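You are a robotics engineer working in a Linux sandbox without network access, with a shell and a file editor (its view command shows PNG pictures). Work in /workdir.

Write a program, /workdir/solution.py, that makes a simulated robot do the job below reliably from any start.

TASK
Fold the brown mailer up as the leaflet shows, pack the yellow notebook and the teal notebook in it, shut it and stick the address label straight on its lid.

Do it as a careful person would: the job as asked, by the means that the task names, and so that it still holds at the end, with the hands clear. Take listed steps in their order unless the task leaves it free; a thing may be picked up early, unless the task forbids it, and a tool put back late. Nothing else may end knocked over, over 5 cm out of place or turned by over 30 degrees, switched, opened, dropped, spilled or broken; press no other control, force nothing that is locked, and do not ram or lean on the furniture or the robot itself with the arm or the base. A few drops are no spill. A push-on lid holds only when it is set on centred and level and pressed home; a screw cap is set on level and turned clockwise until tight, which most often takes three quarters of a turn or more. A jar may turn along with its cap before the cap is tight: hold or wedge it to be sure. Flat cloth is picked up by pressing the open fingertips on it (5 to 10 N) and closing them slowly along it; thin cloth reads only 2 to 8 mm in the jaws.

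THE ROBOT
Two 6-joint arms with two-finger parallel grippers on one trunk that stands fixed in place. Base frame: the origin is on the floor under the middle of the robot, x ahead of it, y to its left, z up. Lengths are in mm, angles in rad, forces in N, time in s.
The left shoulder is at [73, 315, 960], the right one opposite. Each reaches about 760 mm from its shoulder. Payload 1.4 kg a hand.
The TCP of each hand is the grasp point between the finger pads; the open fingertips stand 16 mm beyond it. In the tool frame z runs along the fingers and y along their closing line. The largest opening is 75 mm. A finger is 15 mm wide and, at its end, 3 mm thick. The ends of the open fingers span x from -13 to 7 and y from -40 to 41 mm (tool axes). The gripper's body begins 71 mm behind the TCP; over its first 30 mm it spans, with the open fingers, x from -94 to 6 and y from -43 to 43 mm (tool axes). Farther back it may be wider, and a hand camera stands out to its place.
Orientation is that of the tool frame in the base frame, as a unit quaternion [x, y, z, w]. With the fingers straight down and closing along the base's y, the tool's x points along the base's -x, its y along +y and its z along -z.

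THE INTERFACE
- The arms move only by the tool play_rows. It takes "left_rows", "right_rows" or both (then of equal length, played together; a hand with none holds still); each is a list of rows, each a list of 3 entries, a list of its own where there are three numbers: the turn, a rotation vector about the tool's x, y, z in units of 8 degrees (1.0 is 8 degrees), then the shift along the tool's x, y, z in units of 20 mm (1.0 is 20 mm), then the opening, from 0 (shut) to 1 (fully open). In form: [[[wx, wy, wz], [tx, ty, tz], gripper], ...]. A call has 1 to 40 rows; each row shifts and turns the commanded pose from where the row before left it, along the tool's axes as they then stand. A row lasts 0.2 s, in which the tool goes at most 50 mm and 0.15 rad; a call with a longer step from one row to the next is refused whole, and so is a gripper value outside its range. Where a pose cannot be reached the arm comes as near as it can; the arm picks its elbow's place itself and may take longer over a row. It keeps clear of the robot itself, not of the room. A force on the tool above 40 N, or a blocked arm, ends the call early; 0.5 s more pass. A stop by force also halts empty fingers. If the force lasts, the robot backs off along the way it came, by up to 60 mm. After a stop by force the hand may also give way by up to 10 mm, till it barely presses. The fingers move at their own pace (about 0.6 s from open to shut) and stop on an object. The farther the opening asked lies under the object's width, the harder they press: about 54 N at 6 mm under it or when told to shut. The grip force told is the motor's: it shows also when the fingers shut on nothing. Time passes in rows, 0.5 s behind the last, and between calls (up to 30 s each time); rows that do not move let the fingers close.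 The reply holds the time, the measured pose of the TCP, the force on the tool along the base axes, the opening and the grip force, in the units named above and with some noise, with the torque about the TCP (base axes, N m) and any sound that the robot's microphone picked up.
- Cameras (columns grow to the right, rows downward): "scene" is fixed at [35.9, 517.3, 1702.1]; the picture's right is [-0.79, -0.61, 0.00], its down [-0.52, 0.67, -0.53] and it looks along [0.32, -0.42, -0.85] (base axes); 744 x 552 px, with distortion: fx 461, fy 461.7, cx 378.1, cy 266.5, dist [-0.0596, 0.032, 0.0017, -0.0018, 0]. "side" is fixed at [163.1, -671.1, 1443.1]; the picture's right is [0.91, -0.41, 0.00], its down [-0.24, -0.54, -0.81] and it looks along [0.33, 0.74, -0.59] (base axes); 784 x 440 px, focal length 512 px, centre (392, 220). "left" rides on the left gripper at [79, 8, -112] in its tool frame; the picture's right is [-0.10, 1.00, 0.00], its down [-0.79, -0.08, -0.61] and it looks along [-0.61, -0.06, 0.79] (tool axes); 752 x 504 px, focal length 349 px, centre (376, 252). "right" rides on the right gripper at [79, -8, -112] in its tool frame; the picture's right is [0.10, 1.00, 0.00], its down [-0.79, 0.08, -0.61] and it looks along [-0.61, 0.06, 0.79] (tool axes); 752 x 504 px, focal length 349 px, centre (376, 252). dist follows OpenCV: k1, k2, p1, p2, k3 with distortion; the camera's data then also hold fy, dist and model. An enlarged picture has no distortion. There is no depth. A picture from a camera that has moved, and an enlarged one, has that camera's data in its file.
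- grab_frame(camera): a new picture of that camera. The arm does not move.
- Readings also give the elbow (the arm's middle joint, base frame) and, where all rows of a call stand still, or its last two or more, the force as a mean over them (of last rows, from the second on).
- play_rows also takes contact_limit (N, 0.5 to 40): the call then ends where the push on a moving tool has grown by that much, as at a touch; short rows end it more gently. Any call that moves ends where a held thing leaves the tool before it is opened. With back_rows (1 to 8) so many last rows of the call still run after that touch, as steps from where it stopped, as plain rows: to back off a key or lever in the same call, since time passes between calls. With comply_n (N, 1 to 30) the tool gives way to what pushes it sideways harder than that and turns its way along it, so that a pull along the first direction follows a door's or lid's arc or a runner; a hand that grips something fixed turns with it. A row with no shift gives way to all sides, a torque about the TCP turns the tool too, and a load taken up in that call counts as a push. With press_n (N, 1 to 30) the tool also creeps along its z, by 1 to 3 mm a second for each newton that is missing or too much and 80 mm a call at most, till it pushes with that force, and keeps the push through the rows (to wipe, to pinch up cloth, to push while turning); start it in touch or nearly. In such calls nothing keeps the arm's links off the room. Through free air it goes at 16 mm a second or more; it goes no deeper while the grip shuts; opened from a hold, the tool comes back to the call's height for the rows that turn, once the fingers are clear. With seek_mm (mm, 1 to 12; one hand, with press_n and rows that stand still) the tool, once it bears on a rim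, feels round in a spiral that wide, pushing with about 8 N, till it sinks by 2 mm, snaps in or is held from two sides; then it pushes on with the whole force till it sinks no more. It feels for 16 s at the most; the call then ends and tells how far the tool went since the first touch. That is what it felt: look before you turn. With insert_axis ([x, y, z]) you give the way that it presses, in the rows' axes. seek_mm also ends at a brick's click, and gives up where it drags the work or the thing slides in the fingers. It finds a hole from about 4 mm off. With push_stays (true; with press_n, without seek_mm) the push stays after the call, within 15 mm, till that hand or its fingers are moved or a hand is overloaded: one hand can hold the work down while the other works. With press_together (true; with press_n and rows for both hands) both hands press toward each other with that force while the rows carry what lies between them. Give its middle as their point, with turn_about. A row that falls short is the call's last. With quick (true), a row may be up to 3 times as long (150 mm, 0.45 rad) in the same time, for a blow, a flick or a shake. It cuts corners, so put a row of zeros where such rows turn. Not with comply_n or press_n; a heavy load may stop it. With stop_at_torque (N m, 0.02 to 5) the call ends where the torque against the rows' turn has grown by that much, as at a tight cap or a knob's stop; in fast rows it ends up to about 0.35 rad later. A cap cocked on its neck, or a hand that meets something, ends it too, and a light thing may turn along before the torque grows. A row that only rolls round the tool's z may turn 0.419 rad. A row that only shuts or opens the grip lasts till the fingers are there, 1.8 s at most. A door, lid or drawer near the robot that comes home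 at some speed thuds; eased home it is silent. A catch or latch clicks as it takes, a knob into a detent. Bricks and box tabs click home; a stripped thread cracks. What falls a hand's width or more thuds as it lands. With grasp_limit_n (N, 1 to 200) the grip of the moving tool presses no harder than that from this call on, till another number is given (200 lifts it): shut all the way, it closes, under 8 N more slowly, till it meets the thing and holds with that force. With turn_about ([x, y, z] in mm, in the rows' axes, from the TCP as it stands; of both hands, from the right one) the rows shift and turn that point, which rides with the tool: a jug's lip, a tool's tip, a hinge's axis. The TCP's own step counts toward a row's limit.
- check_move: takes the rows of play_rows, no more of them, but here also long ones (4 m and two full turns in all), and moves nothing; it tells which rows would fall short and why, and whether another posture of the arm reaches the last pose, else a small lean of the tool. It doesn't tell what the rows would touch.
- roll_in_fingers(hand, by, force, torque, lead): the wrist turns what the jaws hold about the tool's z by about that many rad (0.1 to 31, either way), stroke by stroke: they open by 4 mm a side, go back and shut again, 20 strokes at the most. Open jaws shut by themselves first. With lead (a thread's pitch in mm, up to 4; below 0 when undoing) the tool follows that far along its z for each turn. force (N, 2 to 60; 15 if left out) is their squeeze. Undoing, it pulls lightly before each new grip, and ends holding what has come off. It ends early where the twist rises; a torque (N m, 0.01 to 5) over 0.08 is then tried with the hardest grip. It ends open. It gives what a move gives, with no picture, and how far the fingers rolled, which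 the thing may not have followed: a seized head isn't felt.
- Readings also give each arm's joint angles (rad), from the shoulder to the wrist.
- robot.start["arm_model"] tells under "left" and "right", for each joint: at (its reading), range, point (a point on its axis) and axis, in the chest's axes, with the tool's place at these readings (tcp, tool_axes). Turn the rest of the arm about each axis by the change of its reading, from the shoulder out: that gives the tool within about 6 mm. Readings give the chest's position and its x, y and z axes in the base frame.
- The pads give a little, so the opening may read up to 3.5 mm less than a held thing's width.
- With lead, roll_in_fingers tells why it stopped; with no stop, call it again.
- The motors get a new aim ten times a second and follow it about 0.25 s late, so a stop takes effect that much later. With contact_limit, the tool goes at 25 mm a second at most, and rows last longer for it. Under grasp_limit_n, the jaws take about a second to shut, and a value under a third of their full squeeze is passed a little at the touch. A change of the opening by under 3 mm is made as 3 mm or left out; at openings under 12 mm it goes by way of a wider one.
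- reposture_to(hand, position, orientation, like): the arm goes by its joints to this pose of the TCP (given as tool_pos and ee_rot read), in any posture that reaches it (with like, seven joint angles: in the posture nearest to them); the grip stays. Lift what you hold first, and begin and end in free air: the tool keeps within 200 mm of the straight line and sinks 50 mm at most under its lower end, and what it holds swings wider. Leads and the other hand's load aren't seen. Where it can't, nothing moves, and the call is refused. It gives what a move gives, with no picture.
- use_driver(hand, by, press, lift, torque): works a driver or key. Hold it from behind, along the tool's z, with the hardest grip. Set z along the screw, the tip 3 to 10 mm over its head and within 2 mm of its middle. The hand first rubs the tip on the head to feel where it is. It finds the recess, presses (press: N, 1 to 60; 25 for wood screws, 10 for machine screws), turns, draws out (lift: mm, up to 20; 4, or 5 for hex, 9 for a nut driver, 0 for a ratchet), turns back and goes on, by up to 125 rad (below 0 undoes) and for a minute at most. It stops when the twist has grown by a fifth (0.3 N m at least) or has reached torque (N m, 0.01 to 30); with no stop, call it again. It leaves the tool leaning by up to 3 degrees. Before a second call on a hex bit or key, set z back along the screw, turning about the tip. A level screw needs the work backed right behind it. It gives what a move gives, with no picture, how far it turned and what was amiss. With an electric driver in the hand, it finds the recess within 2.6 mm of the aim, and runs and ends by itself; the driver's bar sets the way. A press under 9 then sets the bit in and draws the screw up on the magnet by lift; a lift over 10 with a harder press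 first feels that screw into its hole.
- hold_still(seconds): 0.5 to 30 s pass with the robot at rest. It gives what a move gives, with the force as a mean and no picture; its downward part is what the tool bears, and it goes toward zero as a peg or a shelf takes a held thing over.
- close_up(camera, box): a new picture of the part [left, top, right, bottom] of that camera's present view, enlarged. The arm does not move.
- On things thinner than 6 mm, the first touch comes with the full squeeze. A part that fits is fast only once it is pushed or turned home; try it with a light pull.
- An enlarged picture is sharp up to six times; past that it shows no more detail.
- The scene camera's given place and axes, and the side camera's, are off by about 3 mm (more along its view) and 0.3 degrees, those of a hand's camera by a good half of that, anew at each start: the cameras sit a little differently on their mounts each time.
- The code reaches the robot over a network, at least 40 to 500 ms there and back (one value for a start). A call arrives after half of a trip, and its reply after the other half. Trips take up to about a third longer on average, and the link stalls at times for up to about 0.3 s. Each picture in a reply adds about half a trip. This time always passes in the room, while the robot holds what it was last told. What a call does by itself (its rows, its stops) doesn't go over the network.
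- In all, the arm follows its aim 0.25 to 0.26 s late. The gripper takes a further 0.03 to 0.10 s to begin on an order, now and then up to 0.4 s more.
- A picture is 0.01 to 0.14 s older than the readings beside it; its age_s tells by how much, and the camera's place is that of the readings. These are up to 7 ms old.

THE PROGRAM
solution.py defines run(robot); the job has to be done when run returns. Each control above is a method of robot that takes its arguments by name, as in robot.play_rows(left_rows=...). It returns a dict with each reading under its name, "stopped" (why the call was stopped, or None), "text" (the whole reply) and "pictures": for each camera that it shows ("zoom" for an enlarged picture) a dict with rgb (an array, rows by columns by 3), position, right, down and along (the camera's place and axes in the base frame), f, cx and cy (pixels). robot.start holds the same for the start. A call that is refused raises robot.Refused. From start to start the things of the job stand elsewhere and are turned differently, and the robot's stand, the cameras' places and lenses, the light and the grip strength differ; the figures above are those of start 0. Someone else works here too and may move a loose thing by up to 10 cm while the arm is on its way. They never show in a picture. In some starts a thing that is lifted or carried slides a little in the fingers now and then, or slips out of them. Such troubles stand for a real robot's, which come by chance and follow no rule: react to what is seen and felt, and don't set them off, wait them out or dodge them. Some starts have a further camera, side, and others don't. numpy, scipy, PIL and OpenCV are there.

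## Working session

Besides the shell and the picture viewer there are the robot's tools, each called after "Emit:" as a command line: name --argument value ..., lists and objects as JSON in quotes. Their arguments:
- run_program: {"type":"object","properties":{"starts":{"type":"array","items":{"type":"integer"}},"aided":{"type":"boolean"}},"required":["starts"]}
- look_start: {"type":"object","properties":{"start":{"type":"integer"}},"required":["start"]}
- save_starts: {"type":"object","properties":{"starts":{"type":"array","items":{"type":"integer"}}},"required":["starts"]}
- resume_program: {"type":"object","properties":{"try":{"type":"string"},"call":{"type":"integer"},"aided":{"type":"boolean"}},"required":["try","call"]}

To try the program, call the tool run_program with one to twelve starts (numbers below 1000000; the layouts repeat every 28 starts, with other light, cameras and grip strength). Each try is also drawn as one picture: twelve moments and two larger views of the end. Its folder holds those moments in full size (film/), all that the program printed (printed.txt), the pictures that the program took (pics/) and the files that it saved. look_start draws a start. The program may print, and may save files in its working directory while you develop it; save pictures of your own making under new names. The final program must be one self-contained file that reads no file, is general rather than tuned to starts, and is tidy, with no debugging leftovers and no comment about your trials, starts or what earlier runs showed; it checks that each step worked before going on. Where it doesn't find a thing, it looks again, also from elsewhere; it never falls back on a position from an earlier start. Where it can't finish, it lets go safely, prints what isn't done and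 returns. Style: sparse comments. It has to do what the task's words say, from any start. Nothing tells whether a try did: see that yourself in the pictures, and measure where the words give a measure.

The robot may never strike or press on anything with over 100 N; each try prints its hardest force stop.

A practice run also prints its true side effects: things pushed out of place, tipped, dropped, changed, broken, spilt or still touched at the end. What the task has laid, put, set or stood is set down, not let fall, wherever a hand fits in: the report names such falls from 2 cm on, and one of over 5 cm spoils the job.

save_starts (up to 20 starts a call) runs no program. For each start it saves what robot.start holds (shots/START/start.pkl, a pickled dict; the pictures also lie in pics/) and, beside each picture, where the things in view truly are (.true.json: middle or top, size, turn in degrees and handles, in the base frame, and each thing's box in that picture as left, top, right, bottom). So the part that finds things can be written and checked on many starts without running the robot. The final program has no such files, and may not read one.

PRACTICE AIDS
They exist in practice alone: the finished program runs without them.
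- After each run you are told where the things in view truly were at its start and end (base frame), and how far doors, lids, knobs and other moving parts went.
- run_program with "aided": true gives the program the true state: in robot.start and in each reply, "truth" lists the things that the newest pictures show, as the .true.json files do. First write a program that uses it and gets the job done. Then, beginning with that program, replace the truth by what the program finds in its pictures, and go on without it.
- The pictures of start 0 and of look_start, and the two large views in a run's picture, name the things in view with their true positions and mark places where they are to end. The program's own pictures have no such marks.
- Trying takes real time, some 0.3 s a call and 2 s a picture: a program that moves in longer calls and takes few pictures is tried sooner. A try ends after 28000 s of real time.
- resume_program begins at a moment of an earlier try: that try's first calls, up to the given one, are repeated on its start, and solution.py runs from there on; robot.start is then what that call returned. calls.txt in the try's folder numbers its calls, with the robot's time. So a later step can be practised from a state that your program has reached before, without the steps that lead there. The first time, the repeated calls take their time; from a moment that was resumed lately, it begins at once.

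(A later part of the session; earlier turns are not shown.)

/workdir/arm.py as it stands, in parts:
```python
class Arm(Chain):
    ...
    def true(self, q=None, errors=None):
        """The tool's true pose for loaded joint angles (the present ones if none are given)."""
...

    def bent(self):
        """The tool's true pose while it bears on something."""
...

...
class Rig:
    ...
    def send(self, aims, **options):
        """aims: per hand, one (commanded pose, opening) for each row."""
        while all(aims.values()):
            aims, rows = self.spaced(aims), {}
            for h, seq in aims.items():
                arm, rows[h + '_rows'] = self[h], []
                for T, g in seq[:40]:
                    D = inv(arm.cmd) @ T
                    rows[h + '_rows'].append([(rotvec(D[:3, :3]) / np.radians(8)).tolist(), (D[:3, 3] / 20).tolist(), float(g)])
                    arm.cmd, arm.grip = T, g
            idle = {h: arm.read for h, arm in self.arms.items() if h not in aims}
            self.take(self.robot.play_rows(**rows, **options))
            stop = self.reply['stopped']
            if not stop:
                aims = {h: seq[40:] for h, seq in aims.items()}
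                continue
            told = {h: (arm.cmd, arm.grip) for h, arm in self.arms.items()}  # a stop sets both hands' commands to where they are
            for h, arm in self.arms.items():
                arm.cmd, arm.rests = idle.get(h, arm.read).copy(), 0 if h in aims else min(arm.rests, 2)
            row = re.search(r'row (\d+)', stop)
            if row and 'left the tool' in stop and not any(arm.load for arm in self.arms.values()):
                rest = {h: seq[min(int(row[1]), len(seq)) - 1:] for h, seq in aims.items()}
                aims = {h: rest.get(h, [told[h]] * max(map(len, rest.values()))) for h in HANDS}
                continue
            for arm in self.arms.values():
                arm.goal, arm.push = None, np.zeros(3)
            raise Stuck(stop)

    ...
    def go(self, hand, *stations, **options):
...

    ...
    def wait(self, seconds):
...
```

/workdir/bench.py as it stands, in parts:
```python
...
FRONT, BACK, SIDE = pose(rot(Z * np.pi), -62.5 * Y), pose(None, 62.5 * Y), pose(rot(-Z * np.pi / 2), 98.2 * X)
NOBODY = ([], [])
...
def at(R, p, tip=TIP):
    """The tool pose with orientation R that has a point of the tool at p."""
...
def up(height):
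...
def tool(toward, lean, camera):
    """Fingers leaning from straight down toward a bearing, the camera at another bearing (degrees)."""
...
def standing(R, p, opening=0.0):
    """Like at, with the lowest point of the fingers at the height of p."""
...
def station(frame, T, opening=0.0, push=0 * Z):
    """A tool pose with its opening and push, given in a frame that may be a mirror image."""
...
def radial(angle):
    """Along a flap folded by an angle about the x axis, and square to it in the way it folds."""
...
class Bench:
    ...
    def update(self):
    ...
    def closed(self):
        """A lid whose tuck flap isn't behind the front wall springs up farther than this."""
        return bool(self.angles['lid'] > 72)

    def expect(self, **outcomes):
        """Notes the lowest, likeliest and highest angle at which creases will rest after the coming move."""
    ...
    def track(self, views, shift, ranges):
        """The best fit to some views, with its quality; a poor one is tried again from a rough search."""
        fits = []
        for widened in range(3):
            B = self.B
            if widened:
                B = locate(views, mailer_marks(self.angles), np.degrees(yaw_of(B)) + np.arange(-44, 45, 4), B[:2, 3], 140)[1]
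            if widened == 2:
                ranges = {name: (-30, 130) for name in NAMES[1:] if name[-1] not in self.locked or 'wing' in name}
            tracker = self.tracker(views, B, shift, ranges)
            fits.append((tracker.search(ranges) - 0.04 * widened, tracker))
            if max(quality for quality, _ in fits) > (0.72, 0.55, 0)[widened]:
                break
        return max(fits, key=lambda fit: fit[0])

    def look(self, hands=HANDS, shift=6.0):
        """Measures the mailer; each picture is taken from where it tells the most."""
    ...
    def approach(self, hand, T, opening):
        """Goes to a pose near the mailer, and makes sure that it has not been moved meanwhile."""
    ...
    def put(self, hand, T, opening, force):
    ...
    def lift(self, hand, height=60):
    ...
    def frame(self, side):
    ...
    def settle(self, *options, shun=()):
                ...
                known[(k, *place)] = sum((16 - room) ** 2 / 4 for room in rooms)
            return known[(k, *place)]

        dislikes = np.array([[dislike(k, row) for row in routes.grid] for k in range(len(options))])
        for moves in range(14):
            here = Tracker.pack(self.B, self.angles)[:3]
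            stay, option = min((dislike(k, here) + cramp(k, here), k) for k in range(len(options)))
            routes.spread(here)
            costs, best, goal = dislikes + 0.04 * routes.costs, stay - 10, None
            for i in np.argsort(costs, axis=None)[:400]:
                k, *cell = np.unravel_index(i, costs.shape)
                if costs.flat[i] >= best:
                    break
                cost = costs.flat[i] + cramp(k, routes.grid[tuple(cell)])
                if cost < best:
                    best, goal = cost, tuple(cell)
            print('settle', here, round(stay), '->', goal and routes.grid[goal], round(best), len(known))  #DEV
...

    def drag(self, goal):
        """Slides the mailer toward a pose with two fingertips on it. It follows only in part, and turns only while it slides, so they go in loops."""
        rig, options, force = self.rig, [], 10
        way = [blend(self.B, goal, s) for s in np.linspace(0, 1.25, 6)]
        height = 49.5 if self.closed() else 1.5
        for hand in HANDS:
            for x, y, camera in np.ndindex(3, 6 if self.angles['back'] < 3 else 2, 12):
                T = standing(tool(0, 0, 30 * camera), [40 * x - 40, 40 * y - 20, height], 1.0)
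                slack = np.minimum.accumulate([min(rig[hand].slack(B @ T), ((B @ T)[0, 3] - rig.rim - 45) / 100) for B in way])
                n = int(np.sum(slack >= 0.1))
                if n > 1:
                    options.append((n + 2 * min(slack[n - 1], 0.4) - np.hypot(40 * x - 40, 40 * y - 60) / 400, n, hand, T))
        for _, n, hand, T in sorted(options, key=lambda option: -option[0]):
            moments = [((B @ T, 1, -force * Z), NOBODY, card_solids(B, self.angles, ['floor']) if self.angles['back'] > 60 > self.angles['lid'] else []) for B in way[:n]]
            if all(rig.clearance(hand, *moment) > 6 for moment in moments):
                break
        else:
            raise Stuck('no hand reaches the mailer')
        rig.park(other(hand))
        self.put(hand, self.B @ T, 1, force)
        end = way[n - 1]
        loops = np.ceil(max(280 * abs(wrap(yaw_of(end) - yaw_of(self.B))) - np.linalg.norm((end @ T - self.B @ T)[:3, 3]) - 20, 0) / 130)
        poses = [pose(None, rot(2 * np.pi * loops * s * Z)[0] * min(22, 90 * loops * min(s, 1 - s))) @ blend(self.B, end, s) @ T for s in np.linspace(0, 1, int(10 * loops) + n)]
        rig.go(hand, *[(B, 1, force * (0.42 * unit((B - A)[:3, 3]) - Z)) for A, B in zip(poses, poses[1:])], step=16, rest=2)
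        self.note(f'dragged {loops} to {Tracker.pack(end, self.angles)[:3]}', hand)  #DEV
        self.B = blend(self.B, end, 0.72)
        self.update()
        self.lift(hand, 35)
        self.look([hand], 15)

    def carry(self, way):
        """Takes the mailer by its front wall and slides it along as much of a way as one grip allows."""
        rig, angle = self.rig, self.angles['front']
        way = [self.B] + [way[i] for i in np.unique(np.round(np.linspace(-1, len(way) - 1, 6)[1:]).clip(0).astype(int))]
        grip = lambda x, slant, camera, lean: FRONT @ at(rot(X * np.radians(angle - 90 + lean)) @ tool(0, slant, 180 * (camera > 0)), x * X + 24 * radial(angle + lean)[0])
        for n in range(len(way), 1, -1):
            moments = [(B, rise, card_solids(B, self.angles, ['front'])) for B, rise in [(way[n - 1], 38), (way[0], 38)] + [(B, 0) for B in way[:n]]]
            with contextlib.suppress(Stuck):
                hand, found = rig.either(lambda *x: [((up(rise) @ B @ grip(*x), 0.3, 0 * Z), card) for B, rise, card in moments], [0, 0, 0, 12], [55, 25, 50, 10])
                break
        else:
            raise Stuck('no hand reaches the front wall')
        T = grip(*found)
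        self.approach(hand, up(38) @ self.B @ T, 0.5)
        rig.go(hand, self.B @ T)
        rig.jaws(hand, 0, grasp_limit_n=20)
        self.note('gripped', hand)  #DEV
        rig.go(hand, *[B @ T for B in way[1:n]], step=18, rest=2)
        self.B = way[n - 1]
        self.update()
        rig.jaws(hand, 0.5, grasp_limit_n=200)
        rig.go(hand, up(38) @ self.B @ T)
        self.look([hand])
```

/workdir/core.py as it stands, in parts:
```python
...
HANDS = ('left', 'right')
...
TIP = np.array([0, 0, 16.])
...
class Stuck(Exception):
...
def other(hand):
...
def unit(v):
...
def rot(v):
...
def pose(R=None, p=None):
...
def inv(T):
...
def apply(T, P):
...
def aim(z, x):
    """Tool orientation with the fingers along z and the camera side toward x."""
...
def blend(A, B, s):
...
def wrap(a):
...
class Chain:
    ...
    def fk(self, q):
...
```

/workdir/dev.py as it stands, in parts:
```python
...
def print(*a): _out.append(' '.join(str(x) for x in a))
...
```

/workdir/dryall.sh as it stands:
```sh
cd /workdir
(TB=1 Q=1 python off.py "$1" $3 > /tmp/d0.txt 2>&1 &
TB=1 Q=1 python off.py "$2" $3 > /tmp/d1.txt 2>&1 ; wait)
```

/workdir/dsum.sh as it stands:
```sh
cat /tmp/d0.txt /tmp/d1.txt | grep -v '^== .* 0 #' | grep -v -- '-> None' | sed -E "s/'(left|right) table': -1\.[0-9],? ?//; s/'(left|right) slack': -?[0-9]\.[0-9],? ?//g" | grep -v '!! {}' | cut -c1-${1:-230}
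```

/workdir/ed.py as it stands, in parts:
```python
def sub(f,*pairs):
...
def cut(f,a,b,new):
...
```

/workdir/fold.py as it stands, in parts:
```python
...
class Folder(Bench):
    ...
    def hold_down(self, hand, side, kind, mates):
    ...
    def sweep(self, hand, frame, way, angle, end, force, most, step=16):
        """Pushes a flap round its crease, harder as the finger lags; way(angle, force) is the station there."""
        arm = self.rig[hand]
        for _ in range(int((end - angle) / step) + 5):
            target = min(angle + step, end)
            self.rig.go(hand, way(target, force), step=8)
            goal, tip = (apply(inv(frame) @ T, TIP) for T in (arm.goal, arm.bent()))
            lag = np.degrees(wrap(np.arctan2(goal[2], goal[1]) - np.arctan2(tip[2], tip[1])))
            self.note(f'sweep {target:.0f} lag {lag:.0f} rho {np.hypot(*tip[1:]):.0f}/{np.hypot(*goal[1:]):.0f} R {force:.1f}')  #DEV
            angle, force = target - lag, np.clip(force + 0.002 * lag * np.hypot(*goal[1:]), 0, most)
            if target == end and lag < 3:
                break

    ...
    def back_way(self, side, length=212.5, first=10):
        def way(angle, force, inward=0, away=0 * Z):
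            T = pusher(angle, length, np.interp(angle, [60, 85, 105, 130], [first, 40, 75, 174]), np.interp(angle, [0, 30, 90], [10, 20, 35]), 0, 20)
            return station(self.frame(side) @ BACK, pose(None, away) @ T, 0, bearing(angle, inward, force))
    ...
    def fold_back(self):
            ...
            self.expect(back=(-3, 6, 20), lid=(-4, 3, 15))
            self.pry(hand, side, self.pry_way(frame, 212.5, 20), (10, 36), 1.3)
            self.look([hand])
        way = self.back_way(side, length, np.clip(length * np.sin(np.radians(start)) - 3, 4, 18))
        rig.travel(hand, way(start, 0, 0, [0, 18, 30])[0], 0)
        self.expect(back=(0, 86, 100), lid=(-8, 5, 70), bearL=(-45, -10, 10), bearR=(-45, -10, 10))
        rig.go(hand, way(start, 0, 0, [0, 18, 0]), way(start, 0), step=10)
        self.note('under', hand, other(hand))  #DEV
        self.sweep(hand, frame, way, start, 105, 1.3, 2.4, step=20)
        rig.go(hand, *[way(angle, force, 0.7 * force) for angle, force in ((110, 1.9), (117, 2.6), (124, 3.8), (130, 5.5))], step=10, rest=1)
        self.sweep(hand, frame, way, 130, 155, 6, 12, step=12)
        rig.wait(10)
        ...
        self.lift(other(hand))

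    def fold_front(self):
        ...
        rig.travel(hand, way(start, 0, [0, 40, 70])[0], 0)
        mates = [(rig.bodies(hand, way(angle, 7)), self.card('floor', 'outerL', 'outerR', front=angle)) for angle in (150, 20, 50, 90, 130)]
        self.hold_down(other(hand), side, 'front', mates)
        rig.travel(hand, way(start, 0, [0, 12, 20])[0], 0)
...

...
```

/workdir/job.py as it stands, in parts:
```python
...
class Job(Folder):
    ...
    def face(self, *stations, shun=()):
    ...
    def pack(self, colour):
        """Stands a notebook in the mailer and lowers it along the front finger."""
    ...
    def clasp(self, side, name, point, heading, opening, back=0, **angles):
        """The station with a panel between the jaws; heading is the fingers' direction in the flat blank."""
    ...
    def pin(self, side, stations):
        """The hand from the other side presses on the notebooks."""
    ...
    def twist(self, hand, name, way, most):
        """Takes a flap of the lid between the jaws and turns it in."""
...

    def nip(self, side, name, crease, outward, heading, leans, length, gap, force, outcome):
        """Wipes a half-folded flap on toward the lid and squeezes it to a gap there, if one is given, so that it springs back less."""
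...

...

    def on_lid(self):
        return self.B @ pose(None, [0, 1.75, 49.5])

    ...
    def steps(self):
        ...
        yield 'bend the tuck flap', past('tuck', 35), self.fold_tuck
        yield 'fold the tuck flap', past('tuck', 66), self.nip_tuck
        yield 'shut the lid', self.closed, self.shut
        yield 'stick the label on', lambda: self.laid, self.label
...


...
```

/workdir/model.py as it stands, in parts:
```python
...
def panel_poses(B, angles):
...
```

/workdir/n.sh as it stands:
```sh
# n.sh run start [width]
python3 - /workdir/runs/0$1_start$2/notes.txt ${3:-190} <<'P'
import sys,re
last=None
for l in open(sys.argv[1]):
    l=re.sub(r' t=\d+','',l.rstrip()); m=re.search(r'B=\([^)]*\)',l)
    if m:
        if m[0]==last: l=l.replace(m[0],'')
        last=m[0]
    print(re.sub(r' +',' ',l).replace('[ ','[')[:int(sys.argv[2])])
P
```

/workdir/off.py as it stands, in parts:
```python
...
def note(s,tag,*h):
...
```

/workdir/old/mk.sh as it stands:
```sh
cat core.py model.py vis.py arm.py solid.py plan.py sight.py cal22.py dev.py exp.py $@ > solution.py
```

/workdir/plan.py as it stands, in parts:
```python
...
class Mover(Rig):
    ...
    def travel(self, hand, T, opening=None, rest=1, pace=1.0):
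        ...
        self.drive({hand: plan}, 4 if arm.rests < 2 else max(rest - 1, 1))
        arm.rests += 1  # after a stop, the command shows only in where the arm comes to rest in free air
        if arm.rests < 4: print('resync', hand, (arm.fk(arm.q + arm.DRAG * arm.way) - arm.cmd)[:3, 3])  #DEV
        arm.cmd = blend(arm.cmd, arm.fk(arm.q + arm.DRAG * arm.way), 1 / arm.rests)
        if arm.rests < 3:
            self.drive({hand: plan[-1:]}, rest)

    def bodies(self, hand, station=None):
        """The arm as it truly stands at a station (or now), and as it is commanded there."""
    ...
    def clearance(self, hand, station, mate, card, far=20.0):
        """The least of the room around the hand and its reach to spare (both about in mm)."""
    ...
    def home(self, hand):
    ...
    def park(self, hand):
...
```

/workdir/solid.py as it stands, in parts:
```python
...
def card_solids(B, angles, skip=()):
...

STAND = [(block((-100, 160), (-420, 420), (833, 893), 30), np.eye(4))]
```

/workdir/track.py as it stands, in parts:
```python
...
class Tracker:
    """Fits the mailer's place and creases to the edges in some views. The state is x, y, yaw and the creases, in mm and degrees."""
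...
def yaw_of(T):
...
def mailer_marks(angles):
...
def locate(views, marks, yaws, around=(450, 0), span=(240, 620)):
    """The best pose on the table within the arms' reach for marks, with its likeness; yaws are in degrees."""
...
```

```bash
cd /workdir && for s in 0 13 20; do echo "--- $s"; bash n.sh 66 $s 150 | sed -n '/== shut the lid 0/,/^look/p' | grep -v '^fit\|^settle\|^glance' | head -18; done; cat lg.py | head -30
```

```text
--- 0
== shut the lid 0 #462 real=1245 cpu=70
lid 13 #467 B=(411.9,-10.2,-89.0) back=92 lid=11 tuck=103 |r e=[5.1 3.3 -5.3] F=[-0.4 -0.4 -4.3] w=41
lid 29 #468 lid=17 tuck=107 |r e=[4. 11. 1.8] F=[-0.8 -1. -5.3] w=41
lid 44 #469 lid=41 tuck=99 |r e=[2.8 3.3 0.9] F=[-0.1 -0.4 -4.6] w=41
pinch 2.1 #470 B=(411.7,-10.2,-89.0) lid=46 tuck=109 |r e=[3. -1.5 -4.9] F=[0.4 0. -2. ] w=34
 [471] stopped in r .. stopped in row 5 (right hand): the held thing left the tool; the commanded pose is now the measured one
pinch 4.2 #472 B=(410.6,-10.4,-89.3) lid=45 tuck=127 |r e=[3.2 -0.2 -4.5] F=[-0.2 -0.2 -2.2] w=26
 [473] stopped in r .. stopped in row 5 (right hand): the held thing left the tool; the commanded pose is now the measured one
pinch 2.9 #474 B=(410.0,-10.6,-89.2) tuck=134 |r e=[2.7 -2.3 -4.9] F=[0.2 -0.4 -1.3] w=22
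lid 55 5.1 #475 lid=54 tuck=133 |r e=[2.8 -1.3 -1.6] F=[-0.2 0.2 -2.3] w=22
lid 65 4.7 #476 B=(410.0,-10.5,-89.1) lid=65 tuck=132 |r e=[1.8 -1.4 -0.8] F=[-0.2 0.8 -2.9] w=22
lid 76 5.2 #477 lid=77 |r e=[2.1 -1.3 -1.6] F=[-0.2 0.6 -2.2] w=22
free 77 38 #478 B=(409.4,-10.2,-89.1) lid=78 tuck=121 |r e=[1.1 -1.9 -2.7] F=[-0.1 -0.3 -2.6] w=24
free 78 25 #479 lid=80 tuck=107 |r e=[1.6 -2.7 -4.6] F=[-0. -0.7 -1.6] w=26
free 80 10 #480 lid=82 tuck=97 |r e=[1.6 -1.4 -3.9] F=[-0.2 -0.5 -2.2] w=29
free 86 -5 #481 front=89 lid=89 tuck=91 |r e=[1.4 -0.3 -5.5] F=[-0.3 -0.5 -1.9] w=32
free 91 -10 #482 lid=91 tuck=89 |r e=[1.5 0.8 -0.1] F=[-0.5 -0.5 -4.5] w=32
pressed #484 |r e=[1.1 1.2 -0.4] F=[-0.4 -0.4 -11.6] w=32
--- 13
== shut the lid 0 #534 real=1441 cpu=108
lid 12 #539 B=(406.4,-19.1,-90.0) tuck=97 lid=14 back=92 |r e=[3.6 1.4 -7.2] F=[-0.2 -0.6 -3.2] w=43
lid 28 #540 tuck=101 lid=18 |r e=[2.9 11. 2.2] F=[-1.1 -1. -5.2] w=43
lid 44 #541 tuck=91 lid=46 |r e=[1.8 -0.4 -3.7] F=[0.3 -0.1 -2.3] w=40
pinch 0.8 #542 B=(406.0,-19.1,-90.1) tuck=98 lid=50 |r e=[2.4 -5. -7.6] F=[0.5 0.2 -1.3] w=34
pinch 1.0 #543 B=(406.1,-19.0,-90.5) tuck=96 lid=51 |r e=[2.8 -9.5 -6.8] F=[0.4 1.4 -2.5] w=28
pinch 2.9 #544 B=(410.5,-18.9,-89.7) tuck=97 lid=52 |r e=[3.9 -10.1 -6.7] F=[-0.1 1.4 -2.5] w=21
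lid 55 1.8 #545 B=(411.0,-18.9,-89.8) lid=62 |r e=[3.1 -7.9 -5.4] F=[0.1 1.9 -1.9] w=20
lid 65 1.2 #546 B=(414.2,-18.8,-89.5) tuck=94 lid=69 |r e=[2. -3.7 -1.3] F=[-0.1 1.3 -2.1] w=20
lid 76 6.4 #547 B=(420.2,-16.7,-89.5) |r e=[-0.9 4.5 14.7] F=[-1. 3.2 -7.1] w=21
free 77 38 #548 B=(421.2,-16.7,-89.5) tuck=73 lid=80 |r e=[-0.4 -0.9 -5. ] F=[0.9 -2.6 0.5] w=24
free 78 25 #549 lid=82 |r e=[0.2 -1.1 -6.5] F=[0.6 -1.9 0.7] w=28
free 80 10 #550 tuck=69 lid=83 |r e=[0. -0.5 -5.4] F=[0.5 -0.6 -0.4] w=31
free 86 -5 #551 tuck=59 lid=85 |r e=[0. 0.5 0.2] F=[-0.3 -0.4 -4.4] w=34
free 91 -10 #552 tuck=51 |r e=[-0.4 1.1 7.8] F=[-0.6 -0.3 -9. ] w=33
pressed #554 tuck=39 lid=87 |r e=[-0.2 0.9 5.3] F=[-0.4 -0.2 -14.1] w=33
look q=0.79 n=284 risi err: y-1.2 #559 B=(421.2,-16.6,-89.5) tuck=58 lid=54
--- 20
== shut the lid 0 #470 real=1345 cpu=77
lid 13 #474 B=(431.6,-7.6,-92.7) tuck=100 lid=11 |r e=[3.4 -3.8 -10.6] F=[0. -0.5 -1.9] w=41
lid 28 #475 lid=21 |r e=[2.5 7.2 -0.8] F=[-0.3 -1.2 -3.3] w=41
lid 44 #476 tuck=91 lid=45 |r e=[0.5 1.4 -2.2] F=[0.3 -0.5 -2.2] w=41
pinch 0.7 #477 tuck=92 lid=49 |r e=[1.8 -4.6 -6.4] F=[0.1 0.5 -2.3] w=35
pinch 0.2 #478 B=(432.3,-7.6,-92.6) wingL=87 lid=51 |r e=[2. -8.6 -7.1] F=[0.5 0.4 -1.2] w=27
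pinch 1.3 #479 B=(434.5,-7.4,-92.1) lid=53 |r e=[3.1 -11.3 -6.6] F=[-0.1 1.6 -2.7] w=20
lid 55 0.1 #480 B=(435.0,-7.4,-92.2) tuck=88 lid=60 |r e=[1.5 -8.4 -3.8] F=[-0.2 2. -3.3] w=23
lid 65 1.1 #481 wingL=88 lid=71 |r e=[0.5 -7.8 -7. ] F=[0.4 1.4 -2.3] w=23
lid 76 1.5 #482 B=(436.6,-7.4,-92.1) tuck=85 lid=77 |r e=[1. -5.2 -2. ] F=[-0.6 3.5 -3.5] w=23
free 77 38 #483 tuck=74 lid=80 |r e=[0.1 -6.5 -5.9] F=[0.1 1. -2.5] w=23
free 78 25 #484 lid=82 |r e=[-0.2 -5.7 -6.4] F=[0.3 -0.2 -2. ] w=26
free 80 10 #485 tuck=71 lid=83 |r e=[0.5 -4.8 -6.1] F=[0.1 -0.1 -1.8] w=29
free 86 -5 #486 tuck=61 lid=85 |r e=[-0.1 -2.8 0.7] F=[-0.1 -0.1 -3.7] w=32
free 91 -10 #487 tuck=54 |r e=[-0.4 -2.8 8. ] F=[-0.3 -0.1 -7.8] w=32
pressed #489 tuck=42 lid=87 front=92 |r e=[-0.5 -2.6 5.4] F=[-0.3 -0. -13.9] w=32
look q=0.80 n=262 lesi err: #494 B=(436.5,-7.5,-92.0) tuck=59 lid=54
"""lg.py run# a b hand [tipy]: per call tip position in the blank frame"""
import sys,glob,pickle,numpy as np
sys.argv,args=sys.argv[:1],sys.argv[1:]
from off import *
d=sorted(glob.glob(f'runs/{args[0]}*'))[-1]; L=pickle.load(open(d+'/log.pkl','rb'))
ck=sorted(glob.glob(d+'/ck_*.pkl'),key=lambda f:int(f[:-4].split('_')[-1]))[-1]
job,n,truth,done=thaw(open(ck,'rb').read(),None); n0=int(open(d+'/solution.py').read().count('zzzz'))
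import re,base64
st=re.search(r"STATE='(.*)'",open(d+'/solution.py').read())[1]
n0=thaw(base64.b64decode(st),None)[1] if st else 0
a=job.rig[args[3]]; tip=np.array([0,float(args[4]) if len(args)>4 else 0,16]); T={}; old={}
for i,(name,k,r) in enumerate(L):
    for t in r.get('truth',[]): T[t['name']]=t
    if a.hand+'_joint angles' in r: a.update(r)
    if int(args[1])<=i+n0<=int(args[2]) and name=='play_rows':
        B,A=true_state({**truth,**T},{t['name'] for t in r.get('truth',[])}); B=job.G@B
        print(i+n0,len(k.get(a.hand+'_rows',[])),apply(inv(B)@a.true(),tip),'F',a.force@B[:3,:3],'w',a.width,{k:round(v) for k,v in A.items() if abs(v-old.get(k,v))>.9}); old=A
```

```bash
cd /workdir && for s in 0 13 20; do echo "--- $s"; bash n.sh 66 $s 150 | sed -n '/== bend the tuck flap 0/,/== shut/p' | grep -v '^fit\|^glance' | head -18; done
```

```text
--- 0
== bend the tuck flap 0 #432 real=1165 cpu=66
settle [412.7 -9.3 -89.2] 6 -> None -4 1
gripped #440 B=(412.0,-10.3,-89.0) |r e=[2.7 0.8 0.1] F=[0.1 -0.2 0.3] w=2
twisted #441 lid=-4 tuck=87 |r e=[3.6 0.7 0. ] F=[-1. 2.6 -0.5] w=2
look q=0.92 n=547 risi err: x+1.7 y+1.0 #450 B=(412.0,-10.2,-89.0) back=90 lid=2 tuck=47
== fold the tuck flap 0 #451 real=1218 cpu=69
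settle [413.6 -9.2 -89.2] 6 -> None -4 1
arc #454 B=(411.9,-10.2,-89.0) lid=9 tuck=113 |r e=[3.4 -10.1 -9.8] F=[-0. 1.1 -6.2] w=38
arc #455 lid=2 tuck=135 |r e=[2.9 -1. 5.8] F=[-1.5 1.5 -7.4] w=22
look q=0.88 n=484 lesc err: x+1.7 tuck-1.9 #461 B=(412.0,-10.3,-88.9) lid=-1 tuck=75
== shut the lid 0 #462 real=1245 cpu=70
--- 13
== bend the tuck flap 0 #503 real=1351 cpu=104
settle [406.6 -18.8 -90.2] 5 -> None -5 1
gripped #511 B=(407.1,-19.0,-89.7) tuck=-1 lid=1 |r e=[0.8 -1.7 -5.1] F=[0.8 -0.2 1.3] w=2
twisted #512 tuck=84 lid=-2 |r e=[2.5 0.6 -2.8] F=[-0.2 1.3 -0.3] w=2
look q=0.83 n=391 risi err: lid-2.5 #521 B=(406.4,-19.1,-90.0) tuck=46 lid=2
== fold the tuck flap 0 #522 real=1407 cpu=107
settle [406.6 -18.8 -90.5] 5 -> None -5 1
arc #526 tuck=109 lid=9 |r e=[1.6 -11.3 -10.6] F=[0.3 1. -5.5] w=37
arc #527 tuck=132 lid=5 |r e=[1.1 -6.9 2. ] F=[-1.5 1.8 -6.3] w=22
look q=0.86 n=500 lesi err: x+1.5 back+1.9 lid-3.2 #533 B=(406.6,-19.2,-90.2) tuck=73 lid=-0
== shut the lid 0 #534 real=1441 cpu=108
--- 20
== bend the tuck flap 0 #440 real=1256 cpu=73
settle [432.5 -5.6 -91.3] 3 -> None -7 1
gripped #448 B=(432.6,-5.2,-91.2) tuck=-0 lid=2 |r e=[0.5 -1.2 -0.9] F=[0.3 -0.1 0.6] w=2
twisted #449 B=(432.5,-6.5,-91.8) wingL=86 tuck=83 lid=-1 back=89 |r e=[1.4 -2.4 -3.8] F=[-3.7 7.2 -1.2] w=2
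look q=0.85 n=417 risc err: #458 B=(431.5,-7.0,-92.6) tuck=45 lid=2 back=91
== fold the tuck flap 0 #459 real=1312 cpu=76
settle [431.8 -6.8 -92.7] 4 -> None -6 1
arc #462 tuck=109 lid=10 |r e=[1. -15. -13.] F=[0.7 0.7 -4.2] w=36
arc #463 tuck=131 lid=7 |r e=[-0.2 -10. 1. ] F=[-0.7 1.8 -5.9] w=21
look q=0.86 n=446 risi err: lid-2.9 #469 B=(431.5,-7.5,-92.6) tuck=74 lid=0
== shut the lid 0 #470 real=1345 cpu=77
```

```bash
cd /workdir
python - <<'E'
from ed import *
sub('solid.py',"(-420, 420), (833, 893), 30)","(-420, 420), (740, 893), 30)")
sub('arm.py',"""            stop = self.reply['stopped']
            if not stop:""","""            stop = self.reply['stopped']
            for h in aims:
                if f'{h} hand out of reach' in self.reply['text']:
                    self[h].rests = 0
            if not stop:""")
sub('plan.py',"""        arm.rests += 1  # after a stop, the command shows only in where the arm comes to rest in free air
        if arm.rests < 4: print('resync', hand, (arm.fk(arm.q + arm.DRAG * arm.way) - arm.cmd)[:3, 3])  #DEV
        arm.cmd = blend(arm.cmd, arm.fk(arm.q + arm.DRAG * arm.way), 1 / arm.rests)
""","""        shown = arm.fk(arm.q + arm.DRAG * arm.way)  # after a stop, the command shows only in where the arm comes to rest in free air
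        arm.rests = 1 if np.linalg.norm((shown - arm.cmd)[:3, 3]) > 10 else arm.rests + 1
        if arm.rests < 4 or np.linalg.norm((shown - arm.cmd)[:3, 3]) > 6: print('resync', hand, arm.rests, (shown - arm.cmd)[:3, 3])  #DEV
        arm.cmd = blend(arm.cmd, shown, 1 / arm.rests)
""")
sub('bench.py',"self.angles['lid'] > 72","self.angles['lid'] > 66",
"""        for widened in range(3):
            B = self.B
            if widened:
                B = locate(views, mailer_marks(self.angles), np.degrees(yaw_of(B)) + np.arange(-44, 45, 4), B[:2, 3], 140)[1]
            if widened == 2:""","""        for widened, (turn, enough) in enumerate(((0, 0.72), (44, 0.55), (44, 0.5), (180, 0))):
            B = self.B
            if turn:
                B = locate(views, mailer_marks(self.angles), np.degrees(yaw_of(B)) + np.arange(-turn, turn + 1, 4), B[:2, 3], 140)[1]
            if widened == 2:""",
"> (0.72, 0.55, 0)[widened]:","> enough:",
"stay - 10, None","stay - 10 - 3 * moves, None")
cut('bench.py',"    def drag(self, goal):","    def carry(self, way):",'''    def drag(self, goal):
        """Slides the mailer toward a pose with two fingertips on it. It follows only in part, and turns only while it slides, so they go farther and in loops."""
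        rig, options, force, start = self.rig, [], 10, self.B
        turn, shares = wrap(yaw_of(goal) - yaw_of(start)), np.linspace(0, 1, 6)
        height = 49.5 if self.closed() else 1.5

        def way(T, s):
            A = start @ T
            return pose(rot(2.2 * turn * s * Z) @ A[:3, :3], (A + 1.3 * (blend(start, goal, s) @ T - A))[:3, 3])

        for hand in HANDS:
            for x, y, camera in np.ndindex(3, 6 if self.angles['back'] < 3 else 2, 12):
                T = standing(tool(0, 0, 30 * camera), [40 * x - 40, 40 * y - 20, height], 1.0)
                slack = np.minimum.accumulate([min(rig[hand].slack(way(T, s)), (way(T, s)[0, 3] - rig.rim - 45) / 100) for s in shares])
                n = int(np.sum(slack >= 0.1))
                if n > 1:
                    options.append((n + 2 * min(slack[n - 1], 0.4) - np.hypot(40 * x - 40, 40 * y - 60) / 400, n, hand, T))
        walls = lambda s: card_solids(blend(start, goal, s), self.angles, ['floor']) if self.angles['back'] > 45 > self.angles['lid'] else []
        for _, n, hand, T in sorted(options, key=lambda option: -option[0]):
            if all(rig.clearance(hand, (way(T, s), 1, -force * Z), NOBODY, walls(s)) > 6 for s in shares[:n]):
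                break
        else:
            raise Stuck('no hand reaches the mailer')
        rig.park(other(hand))
        self.put(hand, way(T, 0), 1, force)
        end = shares[n - 1]
        loops = np.ceil(max(500 * abs(turn) * end - np.linalg.norm((way(T, end) - way(T, 0))[:3, 3]) - 8, 0) / 130)
        poses = [pose(None, rot(2 * np.pi * loops * s * Z)[0] * min(22, 90 * loops * min(s, 1 - s))) @ way(T, s * end) for s in np.linspace(0, 1, int(10 * loops) + n)]
        rig.go(hand, *[(B, 1, force * (0.42 * unit((B - A)[:3, 3]) - Z)) for A, B in zip(poses, poses[1:])], step=16, rest=2)
        self.note(f'dragged {loops} to {Tracker.pack(blend(start, goal, end), self.angles)[:3]}', hand)  #DEV
        self.B = blend(start, goal, 0.85 * end)
        self.update()
        self.lift(hand, 35)
        self.look([hand], 15)

''')
sub('fold.py',"""            angle, force = target - lag,""","""            if abs(lag) > 40 or np.hypot(*tip[1:]) < 17:
                raise Stuck('the finger has slipped along the flap')
            angle, force = target - lag,""",
"[60, 85, 105, 130], [first, 40, 75, 174]","[60, 85, 110, 114], [first, 40, 82, 170]",
"""        self.sweep(hand, frame, way, start, 105, 1.3, 2.4, step=20)
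        rig.go(hand, *[way(angle, force, 0.7 * force) for angle, force in ((110, 1.9), (117, 2.6), (124, 3.8), (130, 5.5))], step=10, rest=1)
        self.sweep(hand, frame, way, 130, 155, 6, 12, step=12)""",
"""        self.sweep(hand, frame, way, start, 110, 1.3, 2.4, step=21)
        rig.go(hand, *[way(angle, force, 0.5 * force) for angle, force in ((111, 1.7), (112, 2.2), (113, 3), (114, 4.6))], step=10, rest=1)
        self.note('slid', hand)  #DEV
        self.sweep(hand, frame, way, 114, 155, 5, 12, step=14)""")
cut('job.py',"    def nip(self, side,","    def on_lid(self):",'''    def curl(self, side, name, crease, outward, heading, leans, length, force, **outcomes):
        """Wipes a half-folded flap on toward the lid until the other finger is behind that. Returns the stations for going on."""
        rig, hand, turn = self.rig, HANDS[side > 0], rot(Z * np.radians(heading))
        P = panel_poses(np.eye(4), self.angles)['lid']

        def way(ahead, high, push=0, behind=2.0, lean=leans[-1]):
            R = rot(X * np.radians(max(0, lean - self.angles['lid']))) @ P[:3, :3] @ aim(turn @ X, turn @ Y)
            T = at(R, apply(P, np.r_[crease, ahead] + (high + 3) * outward), TIP - (ahead + behind) / 2 * Y * np.sign(R[1, 1]))
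            return station(self.frame(side), T, (ahead + behind) / 75, -push * force * np.round(P[:3, :3] @ outward))

        def arc(angle, push, behind):
            _, high, ahead = length * radial(angle)[0] - 12 * radial(max(angle, leans[0] + 7))[0]
            return way(ahead, high + 2, push, behind, np.interp(angle, [60, 105], leans))

        start = min(self.angles[name], 95)
        T, opening, _ = arc(start, 0, 14)
        self.approach(hand, pose(None, 22 * self.frame(side)[:3, :3] @ P[:3, :3] @ outward) @ T, opening)
        self.expect(**outcomes)
        for part in (np.linspace(start, 105, 7), (118, 130, 142)):
            pushes = [min(1, (angle - start) / 15, 1.05 * radial(angle)[0][2] + (angle < 90)) for angle in part]
            rig.go(hand, *[arc(angle, push, np.interp(angle, [90, 105, 120], [14, 7, 2])) for angle, push in zip(part, pushes)], step=5, turn=0.08)
            self.note('arc', hand)  #DEV
            if rig[hand].width > 75 * rig[hand].grip + 9:
                raise Stuck('the flap has slipped off the fingertip')
        return way

    def fold_wing(self, side):
        """Bends a wing in, then squeezes it against the lid so that it springs back less."""
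        rig, hand, name = self.rig, HANDS[side > 0], 'wing' + 'LR'[side > 0]
        way = lambda angle, *rest: self.clasp(side, 'wingR', (110, 192), 226, *rest, wingR=angle)
        self.pin(side, lambda: [way(112, 0), way(0, 0.6, 45)])
        if self.angles[name] < 45:
            self.twist(hand, name, way, 112)
            self.look([hand])
        if self.angles[name] >= 40:
            way = self.curl(side, name, (87.3, 182), X, 214, (0, 0), 39, 4.5, **{name: (30, 90, 125)}, lid=self.angles['lid'] + np.array([-10, 0, 12]))
            rig.go(hand, way(19, -35, 0.45), way(19, -39, 0.2), step=4, rest=1)
            self.note('wiped', hand)  #DEV
            rig.go(hand, way(19, -39, 0.1), grasp_limit_n=35)
            rig.wait(9)
            self.note('nipped', hand)  #DEV
            rig.go(hand, way(48, -35, 0, 4), step=4, grasp_limit_n=200)
            rig.go(hand, way(48, 25, 0, 8))
        self.lift(other(hand), 70)

    def fold_tuck(self):
        way = lambda angle, *rest: self.clasp(1, 'tuck', (25, 255), 232, *rest, tuck=angle, lid=np.interp(angle, [0, 50, 88], [self.angles['lid'], 7, -7]))
        self.pin(1, lambda: [way(88, 0), way(60, 0)])
        self.twist('right', 'tuck', way, 88)
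        self.expect(lid=self.angles['lid'] + np.array([-12, -2, 8]))
        self.lift('left', 70)

    def shut_way(self, lid, width, lean, down, back=0):
        """Two fingertips astride the lid's front crease; the hand leans about the one that is on the lid."""
        tip = apply(panel_poses(np.eye(4), {**self.angles, 'lid': lid})['lid'], [8, 206, -1.5])
        T = standing(tool(180, np.interp(lid, [10, 45, 70], [38, 24, 10]), 0), -width / 2 * Y, width / 75)
        return station(self.B, pose(rot(X * np.radians(lean)), tip) @ T, width / 75, back * Y - down * Z)

    def shut(self):
        """Pinches the tuck flap in, carries the lid down until the flap is behind the front wall, and presses it home."""
        rig, hand, way, arm = self.rig, 'right', self.shut_way, self.rig['right']
        stations = [self.clasp(1, 'tuck', (10, 255), 232, 0.5, tuck=angle) for angle in (10, 60)]
        self.face(*[([hand], s) for s in stations + [way(10, 24, 5, 8), way(24, 24, 0, 5), way(76, 24, 52, 2), way(91, 35, -10, 11)]])
        rig.park('left')
        self.curl(1, 'tuck', (10, 232), Y, 232, (60, 12), 43, 6, lid=(-10, 5, 60), tuck=(30, 70, 100))
        for force in (7.5, 9, 10.5):
            rig.go(hand, way(10, 24, 5, force, 0.18 * force), step=3, turn=0.05, rest=1)
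            self.note(f"wiped {rig.reply[hand + '_grasp_force']} {self.depth_on_lid():.1f}", hand)  #DEV
            if self.depth_on_lid() > 23:
                break
        for moment in ((24, 24, 0, 5.5, 0.8), (37, 24, 13, 3.5, 0.3), (50, 24, 26, 2.5), (63, 24, 39, 2.2), (76, 24, 52, 2)):
            rig.go(hand, way(*moment), step=5, turn=0.05, rest=1)
            self.note(f"lid {moment[0]} {rig.reply[hand + '_grasp_force']} {self.depth_on_lid():.1f}", hand)  #DEV
        self.expect(lid=(0, 90, 95))
        for moment in ((77, 27, 38, 2.5), (78, 29, 25, 3), (80, 32, 10, 3.5), (86, 35, -5, 4), (91, 35, -10, 5)):
            rig.go(hand, way(*moment), step=5, turn=0.07, rest=1)
            self.note(f'free {moment[0]}', hand)  #DEV
        if (arm.bent() - arm.goal)[2, 3] < 18:
            rig.go(hand, way(91, 35, -10, 11))
            rig.wait(8)
            self.note('pressed', hand)  #DEV
        T = arm.true()
        rig.go(hand, (T, None, 0 * Z), up(15) @ T, up(70) @ T, step=6)

    def depth_on_lid(self):
        """How far behind the lid's front crease the right hand's rear finger ends."""
        arm = self.rig['right']
        tip = apply(inv(self.B) @ arm.bent() @ inv(arm.goal) @ self.B, apply(inv(self.B) @ arm.goal, TIP + [4, arm.width / 2 * np.sign((inv(self.B) @ arm.goal)[1, 1]), 0]))
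        return 121.5 - np.linalg.norm((tip - apply(panel_poses(np.eye(4), self.angles)['lid'], 110.5 * Y))[1:])

''')
sub('job.py',"        yield 'fold the tuck flap', past('tuck', 66), self.nip_tuck\n","")
E
git diff 2>/dev/null | head -0; cat ed.py
```

```text
def sub(f,*pairs):
    s=open('/workdir/'+f).read()
    for a,b in zip(pairs[::2],pairs[1::2]):
        assert s.count(a)==1,(f,s.count(a),a[:70])
        s=s.replace(a,b)
    open('/workdir/'+f,'w').write(s)
def cut(f,a,b,new):
    s=open('/workdir/'+f).read(); i=s.index(a); j=s.index(b,i) if b else len(s); assert s.count(a)==1,a
    open('/workdir/'+f,'w').write(s[:i]+new+s[j:])
```

```bash
cd /workdir && python - <<'E'
from ed import *
cut('job.py',"        tip = apply(inv(self.B) @ arm.bent() @ inv(arm.goal)","    def on_lid(self):","""        tip = apply(inv(self.B @ BACK @ up(48)) @ arm.bent(), TIP + [6.5, -arm.width / 2, 0])
        return 121.5 - np.hypot(*tip[1:])

""")
E
time bash dryall.sh "21,13,26,0" "12,10,18,27"; bash dsum.sh 200 | grep -E '####|!!|STUCK|Trace|Error|Trying'
```

```text
######## 21
    ridge !! {'cmd stand': -2.3}
######## 13
    touch !! {'hands': 2.1, 'cmd hands': 2.1}
    end !! {'hands': 4.2}
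######## 26
    under !! {'cmd stand': -0.1, 'left stand': -2.5}
######## 0
######## 12
######## 10
    end !! {'right slack': -15.4}
######## 18
######## 27
real	6m10.258s
user	12m2.496s
sys	0m4.625s
```

```bash
cd /workdir && python - <<'E'
from ed import *
sub('fold.py',"""for angle in (150, 20, 50, 90, 130)]
        self.hold_down(other(hand), side, 'front', mates)""","""for angle in (150, 20, 50, 90, 130)]
        self.hold_down(other(hand), side, 'front', mates + [(rig.bodies(hand, way(start, 0, [0, 12, 20])), [])])""")
E
echo "UNTIL=11" > st.py; python mk.py st.py 66 13 10
```

```text
try 066_start13 call 522
```

Emit:
resume_program --try "066_start13" --call 522 --aided true

```text
start 13: the program ran to its end; ended at 1377 s after 24 calls; force stops 0; side effects: none; picture: runs/068_start13/film.png
truly, at the start (base frame, mm): brown mailer middle [544.0, -162.0, 761.0], turned 109.0 degrees; yellow notebook middle [426.0, 253.0, 815.0], turned 180.0 degrees; brown mailer inside top [540.0, -163.0, 763.0], turned 109.0 degrees; teal notebook middle [421.0, 197.0, 815.0], turned 180.0 degrees; address label middle [545.0, -441.0, 835.0], turned -120.0 degrees; brown mailer right lid wing middle [345.0, -121.0, 761.0], turned to 0.0 degrees (shut 90.0, open 0.0); brown mailer right back ear middle [422.0, -75.0, 761.0], turned to 0.0 degrees (shut 90.0, open 0.0); sample holder middle [423.0, 225.0, 776.0], turned -95.0 degrees; brown mailer right inner wall middle [485.0, 5.0, 761.0], turned to 0.0 degrees (shut 90.0, open 0.0); brown mailer right wall top middle [494.0, -20.0, 761.0], turned to 0.0 degrees (shut 90.0, open 0.0); brown mailer right outer wall middle [503.0, -46.0, 761.0], turned to 0.0 degrees (shut 90.0, open 0.0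); brown mailer left lid wing middle [414.0, -318.0, 761.0], turned to 0.0 degrees (shut 90.0, open 0.0); brown mailer tuck flap middle [305.0, -246.0, 761.0], turned to -0.0 degrees (shut 90.0, open 0.0); brown mailer lid middle [382.0, -219.0, 761.0], turned to 0.0 degrees (shut 90.0, open 0.0); brown mailer back wall middle [462.0, -190.0, 761.0], turned to 0.0 degrees (shut 90.0, open 0.0); brown mailer right front ear middle [583.0, -18.0, 761.0], turned to -0.0 degrees (shut 90.0, open 0.0)
truly, at the end (base frame, mm): brown mailer middle [398.0, -17.0, 761.0], turned -92.0 degrees; yellow notebook middle [411.0, -21.0, 774.0], turned -2.0 degrees; brown mailer inside top [402.0, -17.0, 763.0], turned -92.0 degrees; teal notebook middle [411.0, -23.0, 767.0], turned -2.0 degrees; address label middle [545.0, -441.0, 835.0], turned -120.0 degrees; sample holder middle [423.0, 225.0, 776.0], turned -95.0 degrees; brown mailer right wall top middle [395.0, -112.0, 810.0], turned to 80.2 degrees (shut 90.0, open 0.0); brown mailer right front ear middle [359.0, -110.0, 785.0], turned to 89.5 degrees (shut 90.0, open 0.0); brown mailer right outer wall middle [394.0, -115.0, 786.0], turned to 89.5 degrees (shut 90.0, open 0.0); brown mailer right inner wall middle [395.0, -108.0, 787.0], turned to 98.9 degrees (shut 90.0, open 0.0); brown mailer right lid wing middle [394.0, -103.0, 790.0], turned to 92.0 degrees (shut 90.0, open 0.0); brown mailer right back ear middle [429.0, -113.0, 784.0], turned to 89.6 degrees (shut 90.0, open 0.0); brown mailer left wall top middle [401.0, 79.0, 810.0], turned to 82.0 degrees (shut 90.0, open 0.0); label feeder middle [580.0, -461.0, 797.0], turned -120.0 degrees; brown mailer left front ear middle [366.0, 80.0, 785.0], turned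 to 89.5 degrees (shut 90.0, open 0.0); brown mailer left outer wall middle [401.0, 82.0, 786.0], turned to 89.5 degrees (shut 90.0, open 0.0)
truly, parts that move: brown mailer right lid wing turns from 90 (shut) to 0 (open) degrees: 0 at the start, 0 to 154.9 on the way, 92 at the end; brown mailer right back ear turns from 90 (shut) to 0 (open) degrees: 0 at the start, -24.6 to 142.6 on the way, 89.6 at the end; brown mailer right inner wall turns from 90 (shut) to 0 (open) degrees: 0 at the start, -0.2 to 110.1 on the way, 98.9 at the end; brown mailer right wall top turns from 90 (shut) to 0 (open) degrees: 0 at the start, -0.3 to 97.8 on the way, 80.2 at the end; brown mailer right outer wall turns from 90 (shut) to 0 (open) degrees: 0 at the start, 0 to 90.7 on the way, 89.5 at the end; brown mailer left lid wing turns from 90 (shut) to 0 (open) degrees: 0 at the start, -0.2 to 153.7 on the way, 91.5 at the end; brown mailer tuck flap turns from 90 (shut) to 0 (open) degrees: -0 at the start, -1.2 to 146.3 on the way, 88.2 at the end; brown mailer lid turns from 90 (shut) to 0 (open) degrees: 0 at the start, -2.1 to 91.2 on the way, 91.2 at the end
```

```bash
cd /workdir && bash n.sh 68 13 170 | grep -v '^fit'
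```

```text
== shut the lid 0 #522 real=1188 cpu=1
settle [406.6 -18.8 -90.5] 5 -> None -5 1
glance 111/128 tuck-2.9
arc #525 B=(406.4,-19.1,-90.0) tuck=108 lid=9 |r e=[1.1 -12.2 -10.4] F=[0.5 0.9 -5.3] w=37
arc #526 B=(407.1,-19.0,-89.8) tuck=131 lid=5 |r e=[0.4 -6.4 2.7] F=[-1.2 1.6 -6.2] w=22
wiped 1.1 33.5 #527 tuck=145 lid=8 back=91 |r e=[3.7 5.8 -9.6] F=[0.5 0.1 -5.5] w=25
lid 24 4.8 34.1 #528 B=(404.3,-19.9,-89.9) tuck=146 lid=12 |r e=[3.9 18.8 -4.6] F=[0.5 -2. -3. ] w=22
lid 37 3.1 28.6 #529 B=(395.0,-18.3,-91.5) lid=24 |r e=[3.1 10.9 1.7] F=[-0.6 -1. -3.6] w=22
lid 50 4.9 25.9 #530 B=(394.5,-18.4,-91.4) lid=38 |r e=[2.4 7.3 5.3] F=[-0.8 -0.6 -3.9] w=22
lid 63 4.4 24.0 #531 tuck=144 lid=58 |r e=[2.3 0.3 1.2] F=[-0.4 0.7 -3.3] w=22
lid 76 3.8 22.8 #532 lid=75 |r e=[2. -1.8 -1.1] F=[-0.3 1.5 -3.2] w=22
free 77 #533 B=(395.0,-18.3,-91.5) tuck=134 lid=76 |r e=[1.5 -2.9 -2.7] F=[0.2 -0.5 -2.1] w=26
free 78 #534 tuck=130 lid=74 |r e=[1.5 -1.7 0.6] F=[-0.3 0. -4.3] w=28
free 80 #535 B=(396.2,-17.7,-91.8) tuck=120 lid=71 |r e=[-0. 2.8 8.6] F=[-1. 0.1 -8.1] w=32
free 86 #536 B=(397.4,-17.7,-91.9) tuck=93 lid=87 front=90 |r e=[-0.7 -0. -3. ] F=[0.1 -0.4 -2.3] w=35
free 91 #537 tuck=88 lid=91 |r e=[-0.7 0.9 -0.9] F=[-0. -0.4 -4.2] w=35
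pressed #539 |r e=[-0.2 0.8 -1.7] F=[-0.3 -0.3 -12.7] w=35
look q=0.83 n=346 lesi err: x+1.6 lid-3.6 #544 B=(397.4,-17.5,-91.8)
== END 0 #546 real=1261 cpu=3
L[419.4 160.2 73.5] yaw-28 tilt0[5.6 12.1 5.5] tilt180[3.6 12. 12.5] tilt180 #546 B=(397.8,-17.7,-91.5)
```

```bash
cd /workdir && python - <<'E'
from ed import *
cut('job.py',"    def shut_way(self,","    def on_lid(self):",'''    def shut_way(self, lid, width, lean, force, depth=25):
        """Two fingertips astride the lid's front crease; the hand leans about the one that is on the lid, at a depth behind the crease."""
        tip = apply(panel_poses(np.eye(4), {**self.angles, 'lid': lid})['lid'], [8, 232 - depth, -1.5])
        T = standing(tool(180, np.interp(lid, [10, 45, 70], [38, 24, 10]), 0), -width / 2 * Y, width / 75)
        return station(self.B, pose(rot(X * np.radians(lean)), tip) @ T, width / 75, -force * Z)

    def shut(self):
        """Pinches the tuck flap in and bears straight down, which doesn't push the mailer away, until the flap is behind the front wall."""
        rig, hand, way, arm = self.rig, 'right', self.shut_way, self.rig['right']
        stations = [self.clasp(1, 'tuck', (10, 255), 232, 0.5, tuck=angle) for angle in (10, 60)]
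        self.face(*[([hand], s) for s in stations + [way(6, 24, 4, 8), way(24, 24, 0, 5), way(76, 24, 52, 2), way(91, 35, -10, 11)]])
        rig.park('left')
        self.curl(1, 'tuck', (10, 232), Y, 232, (60, 12), 43, 6, lid=(-10, 5, 60), tuck=(30, 70, 100))
        for force in (5, 6, 7, 8, 9.5):
            rig.go(hand, way(6, 24, 4, force), step=3, turn=0.05, rest=1)
            depth = 121.5 - np.hypot(*apply(inv(self.B @ BACK @ up(48)) @ arm.bent(), TIP + [6.5, -arm.width / 2, 0])[1:])
            self.note(f"wiped {rig.reply[hand + '_grasp_force']} {depth:.1f}", hand)  #DEV
            if depth > 22:
                break
        depth = np.clip(depth, 18, 32)
        for lid, force in ((24, 5.5), (37, 4.2), (50, 3.3), (63, 2.9), (76, 2.7)):
            rig.go(hand, way(lid, 0.8 * depth + 3, lid - 23, force, depth), step=5, turn=0.05, rest=1)
            self.note(f"lid {lid} {rig.reply[hand + '_grasp_force']}", hand)  #DEV
        self.expect(lid=(0, 90, 95))
        for lid, more, lean, force in ((77, 2, 38, 2.7), (78, 4, 25, 3), (80, 7, 10, 3.5), (86, 10, -5, 4), (91, 10, -10, 5)):
            rig.go(hand, way(lid, depth + more, lean, force, depth), step=5, turn=0.07, rest=1)
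            self.note(f'free {lid}', hand)  #DEV
        if (arm.bent() - arm.goal)[2, 3] < 18:
            rig.go(hand, way(91, depth + 10, -10, 11, depth))
            rig.wait(8)
            self.note('pressed', hand)  #DEV
        T = arm.true()
        rig.go(hand, (T, None, 0 * Z), up(15) @ T, up(70) @ T, step=6)

''')
E
python mk.py st.py 66 13 10
```

```text
try 066_start13 call 522
```

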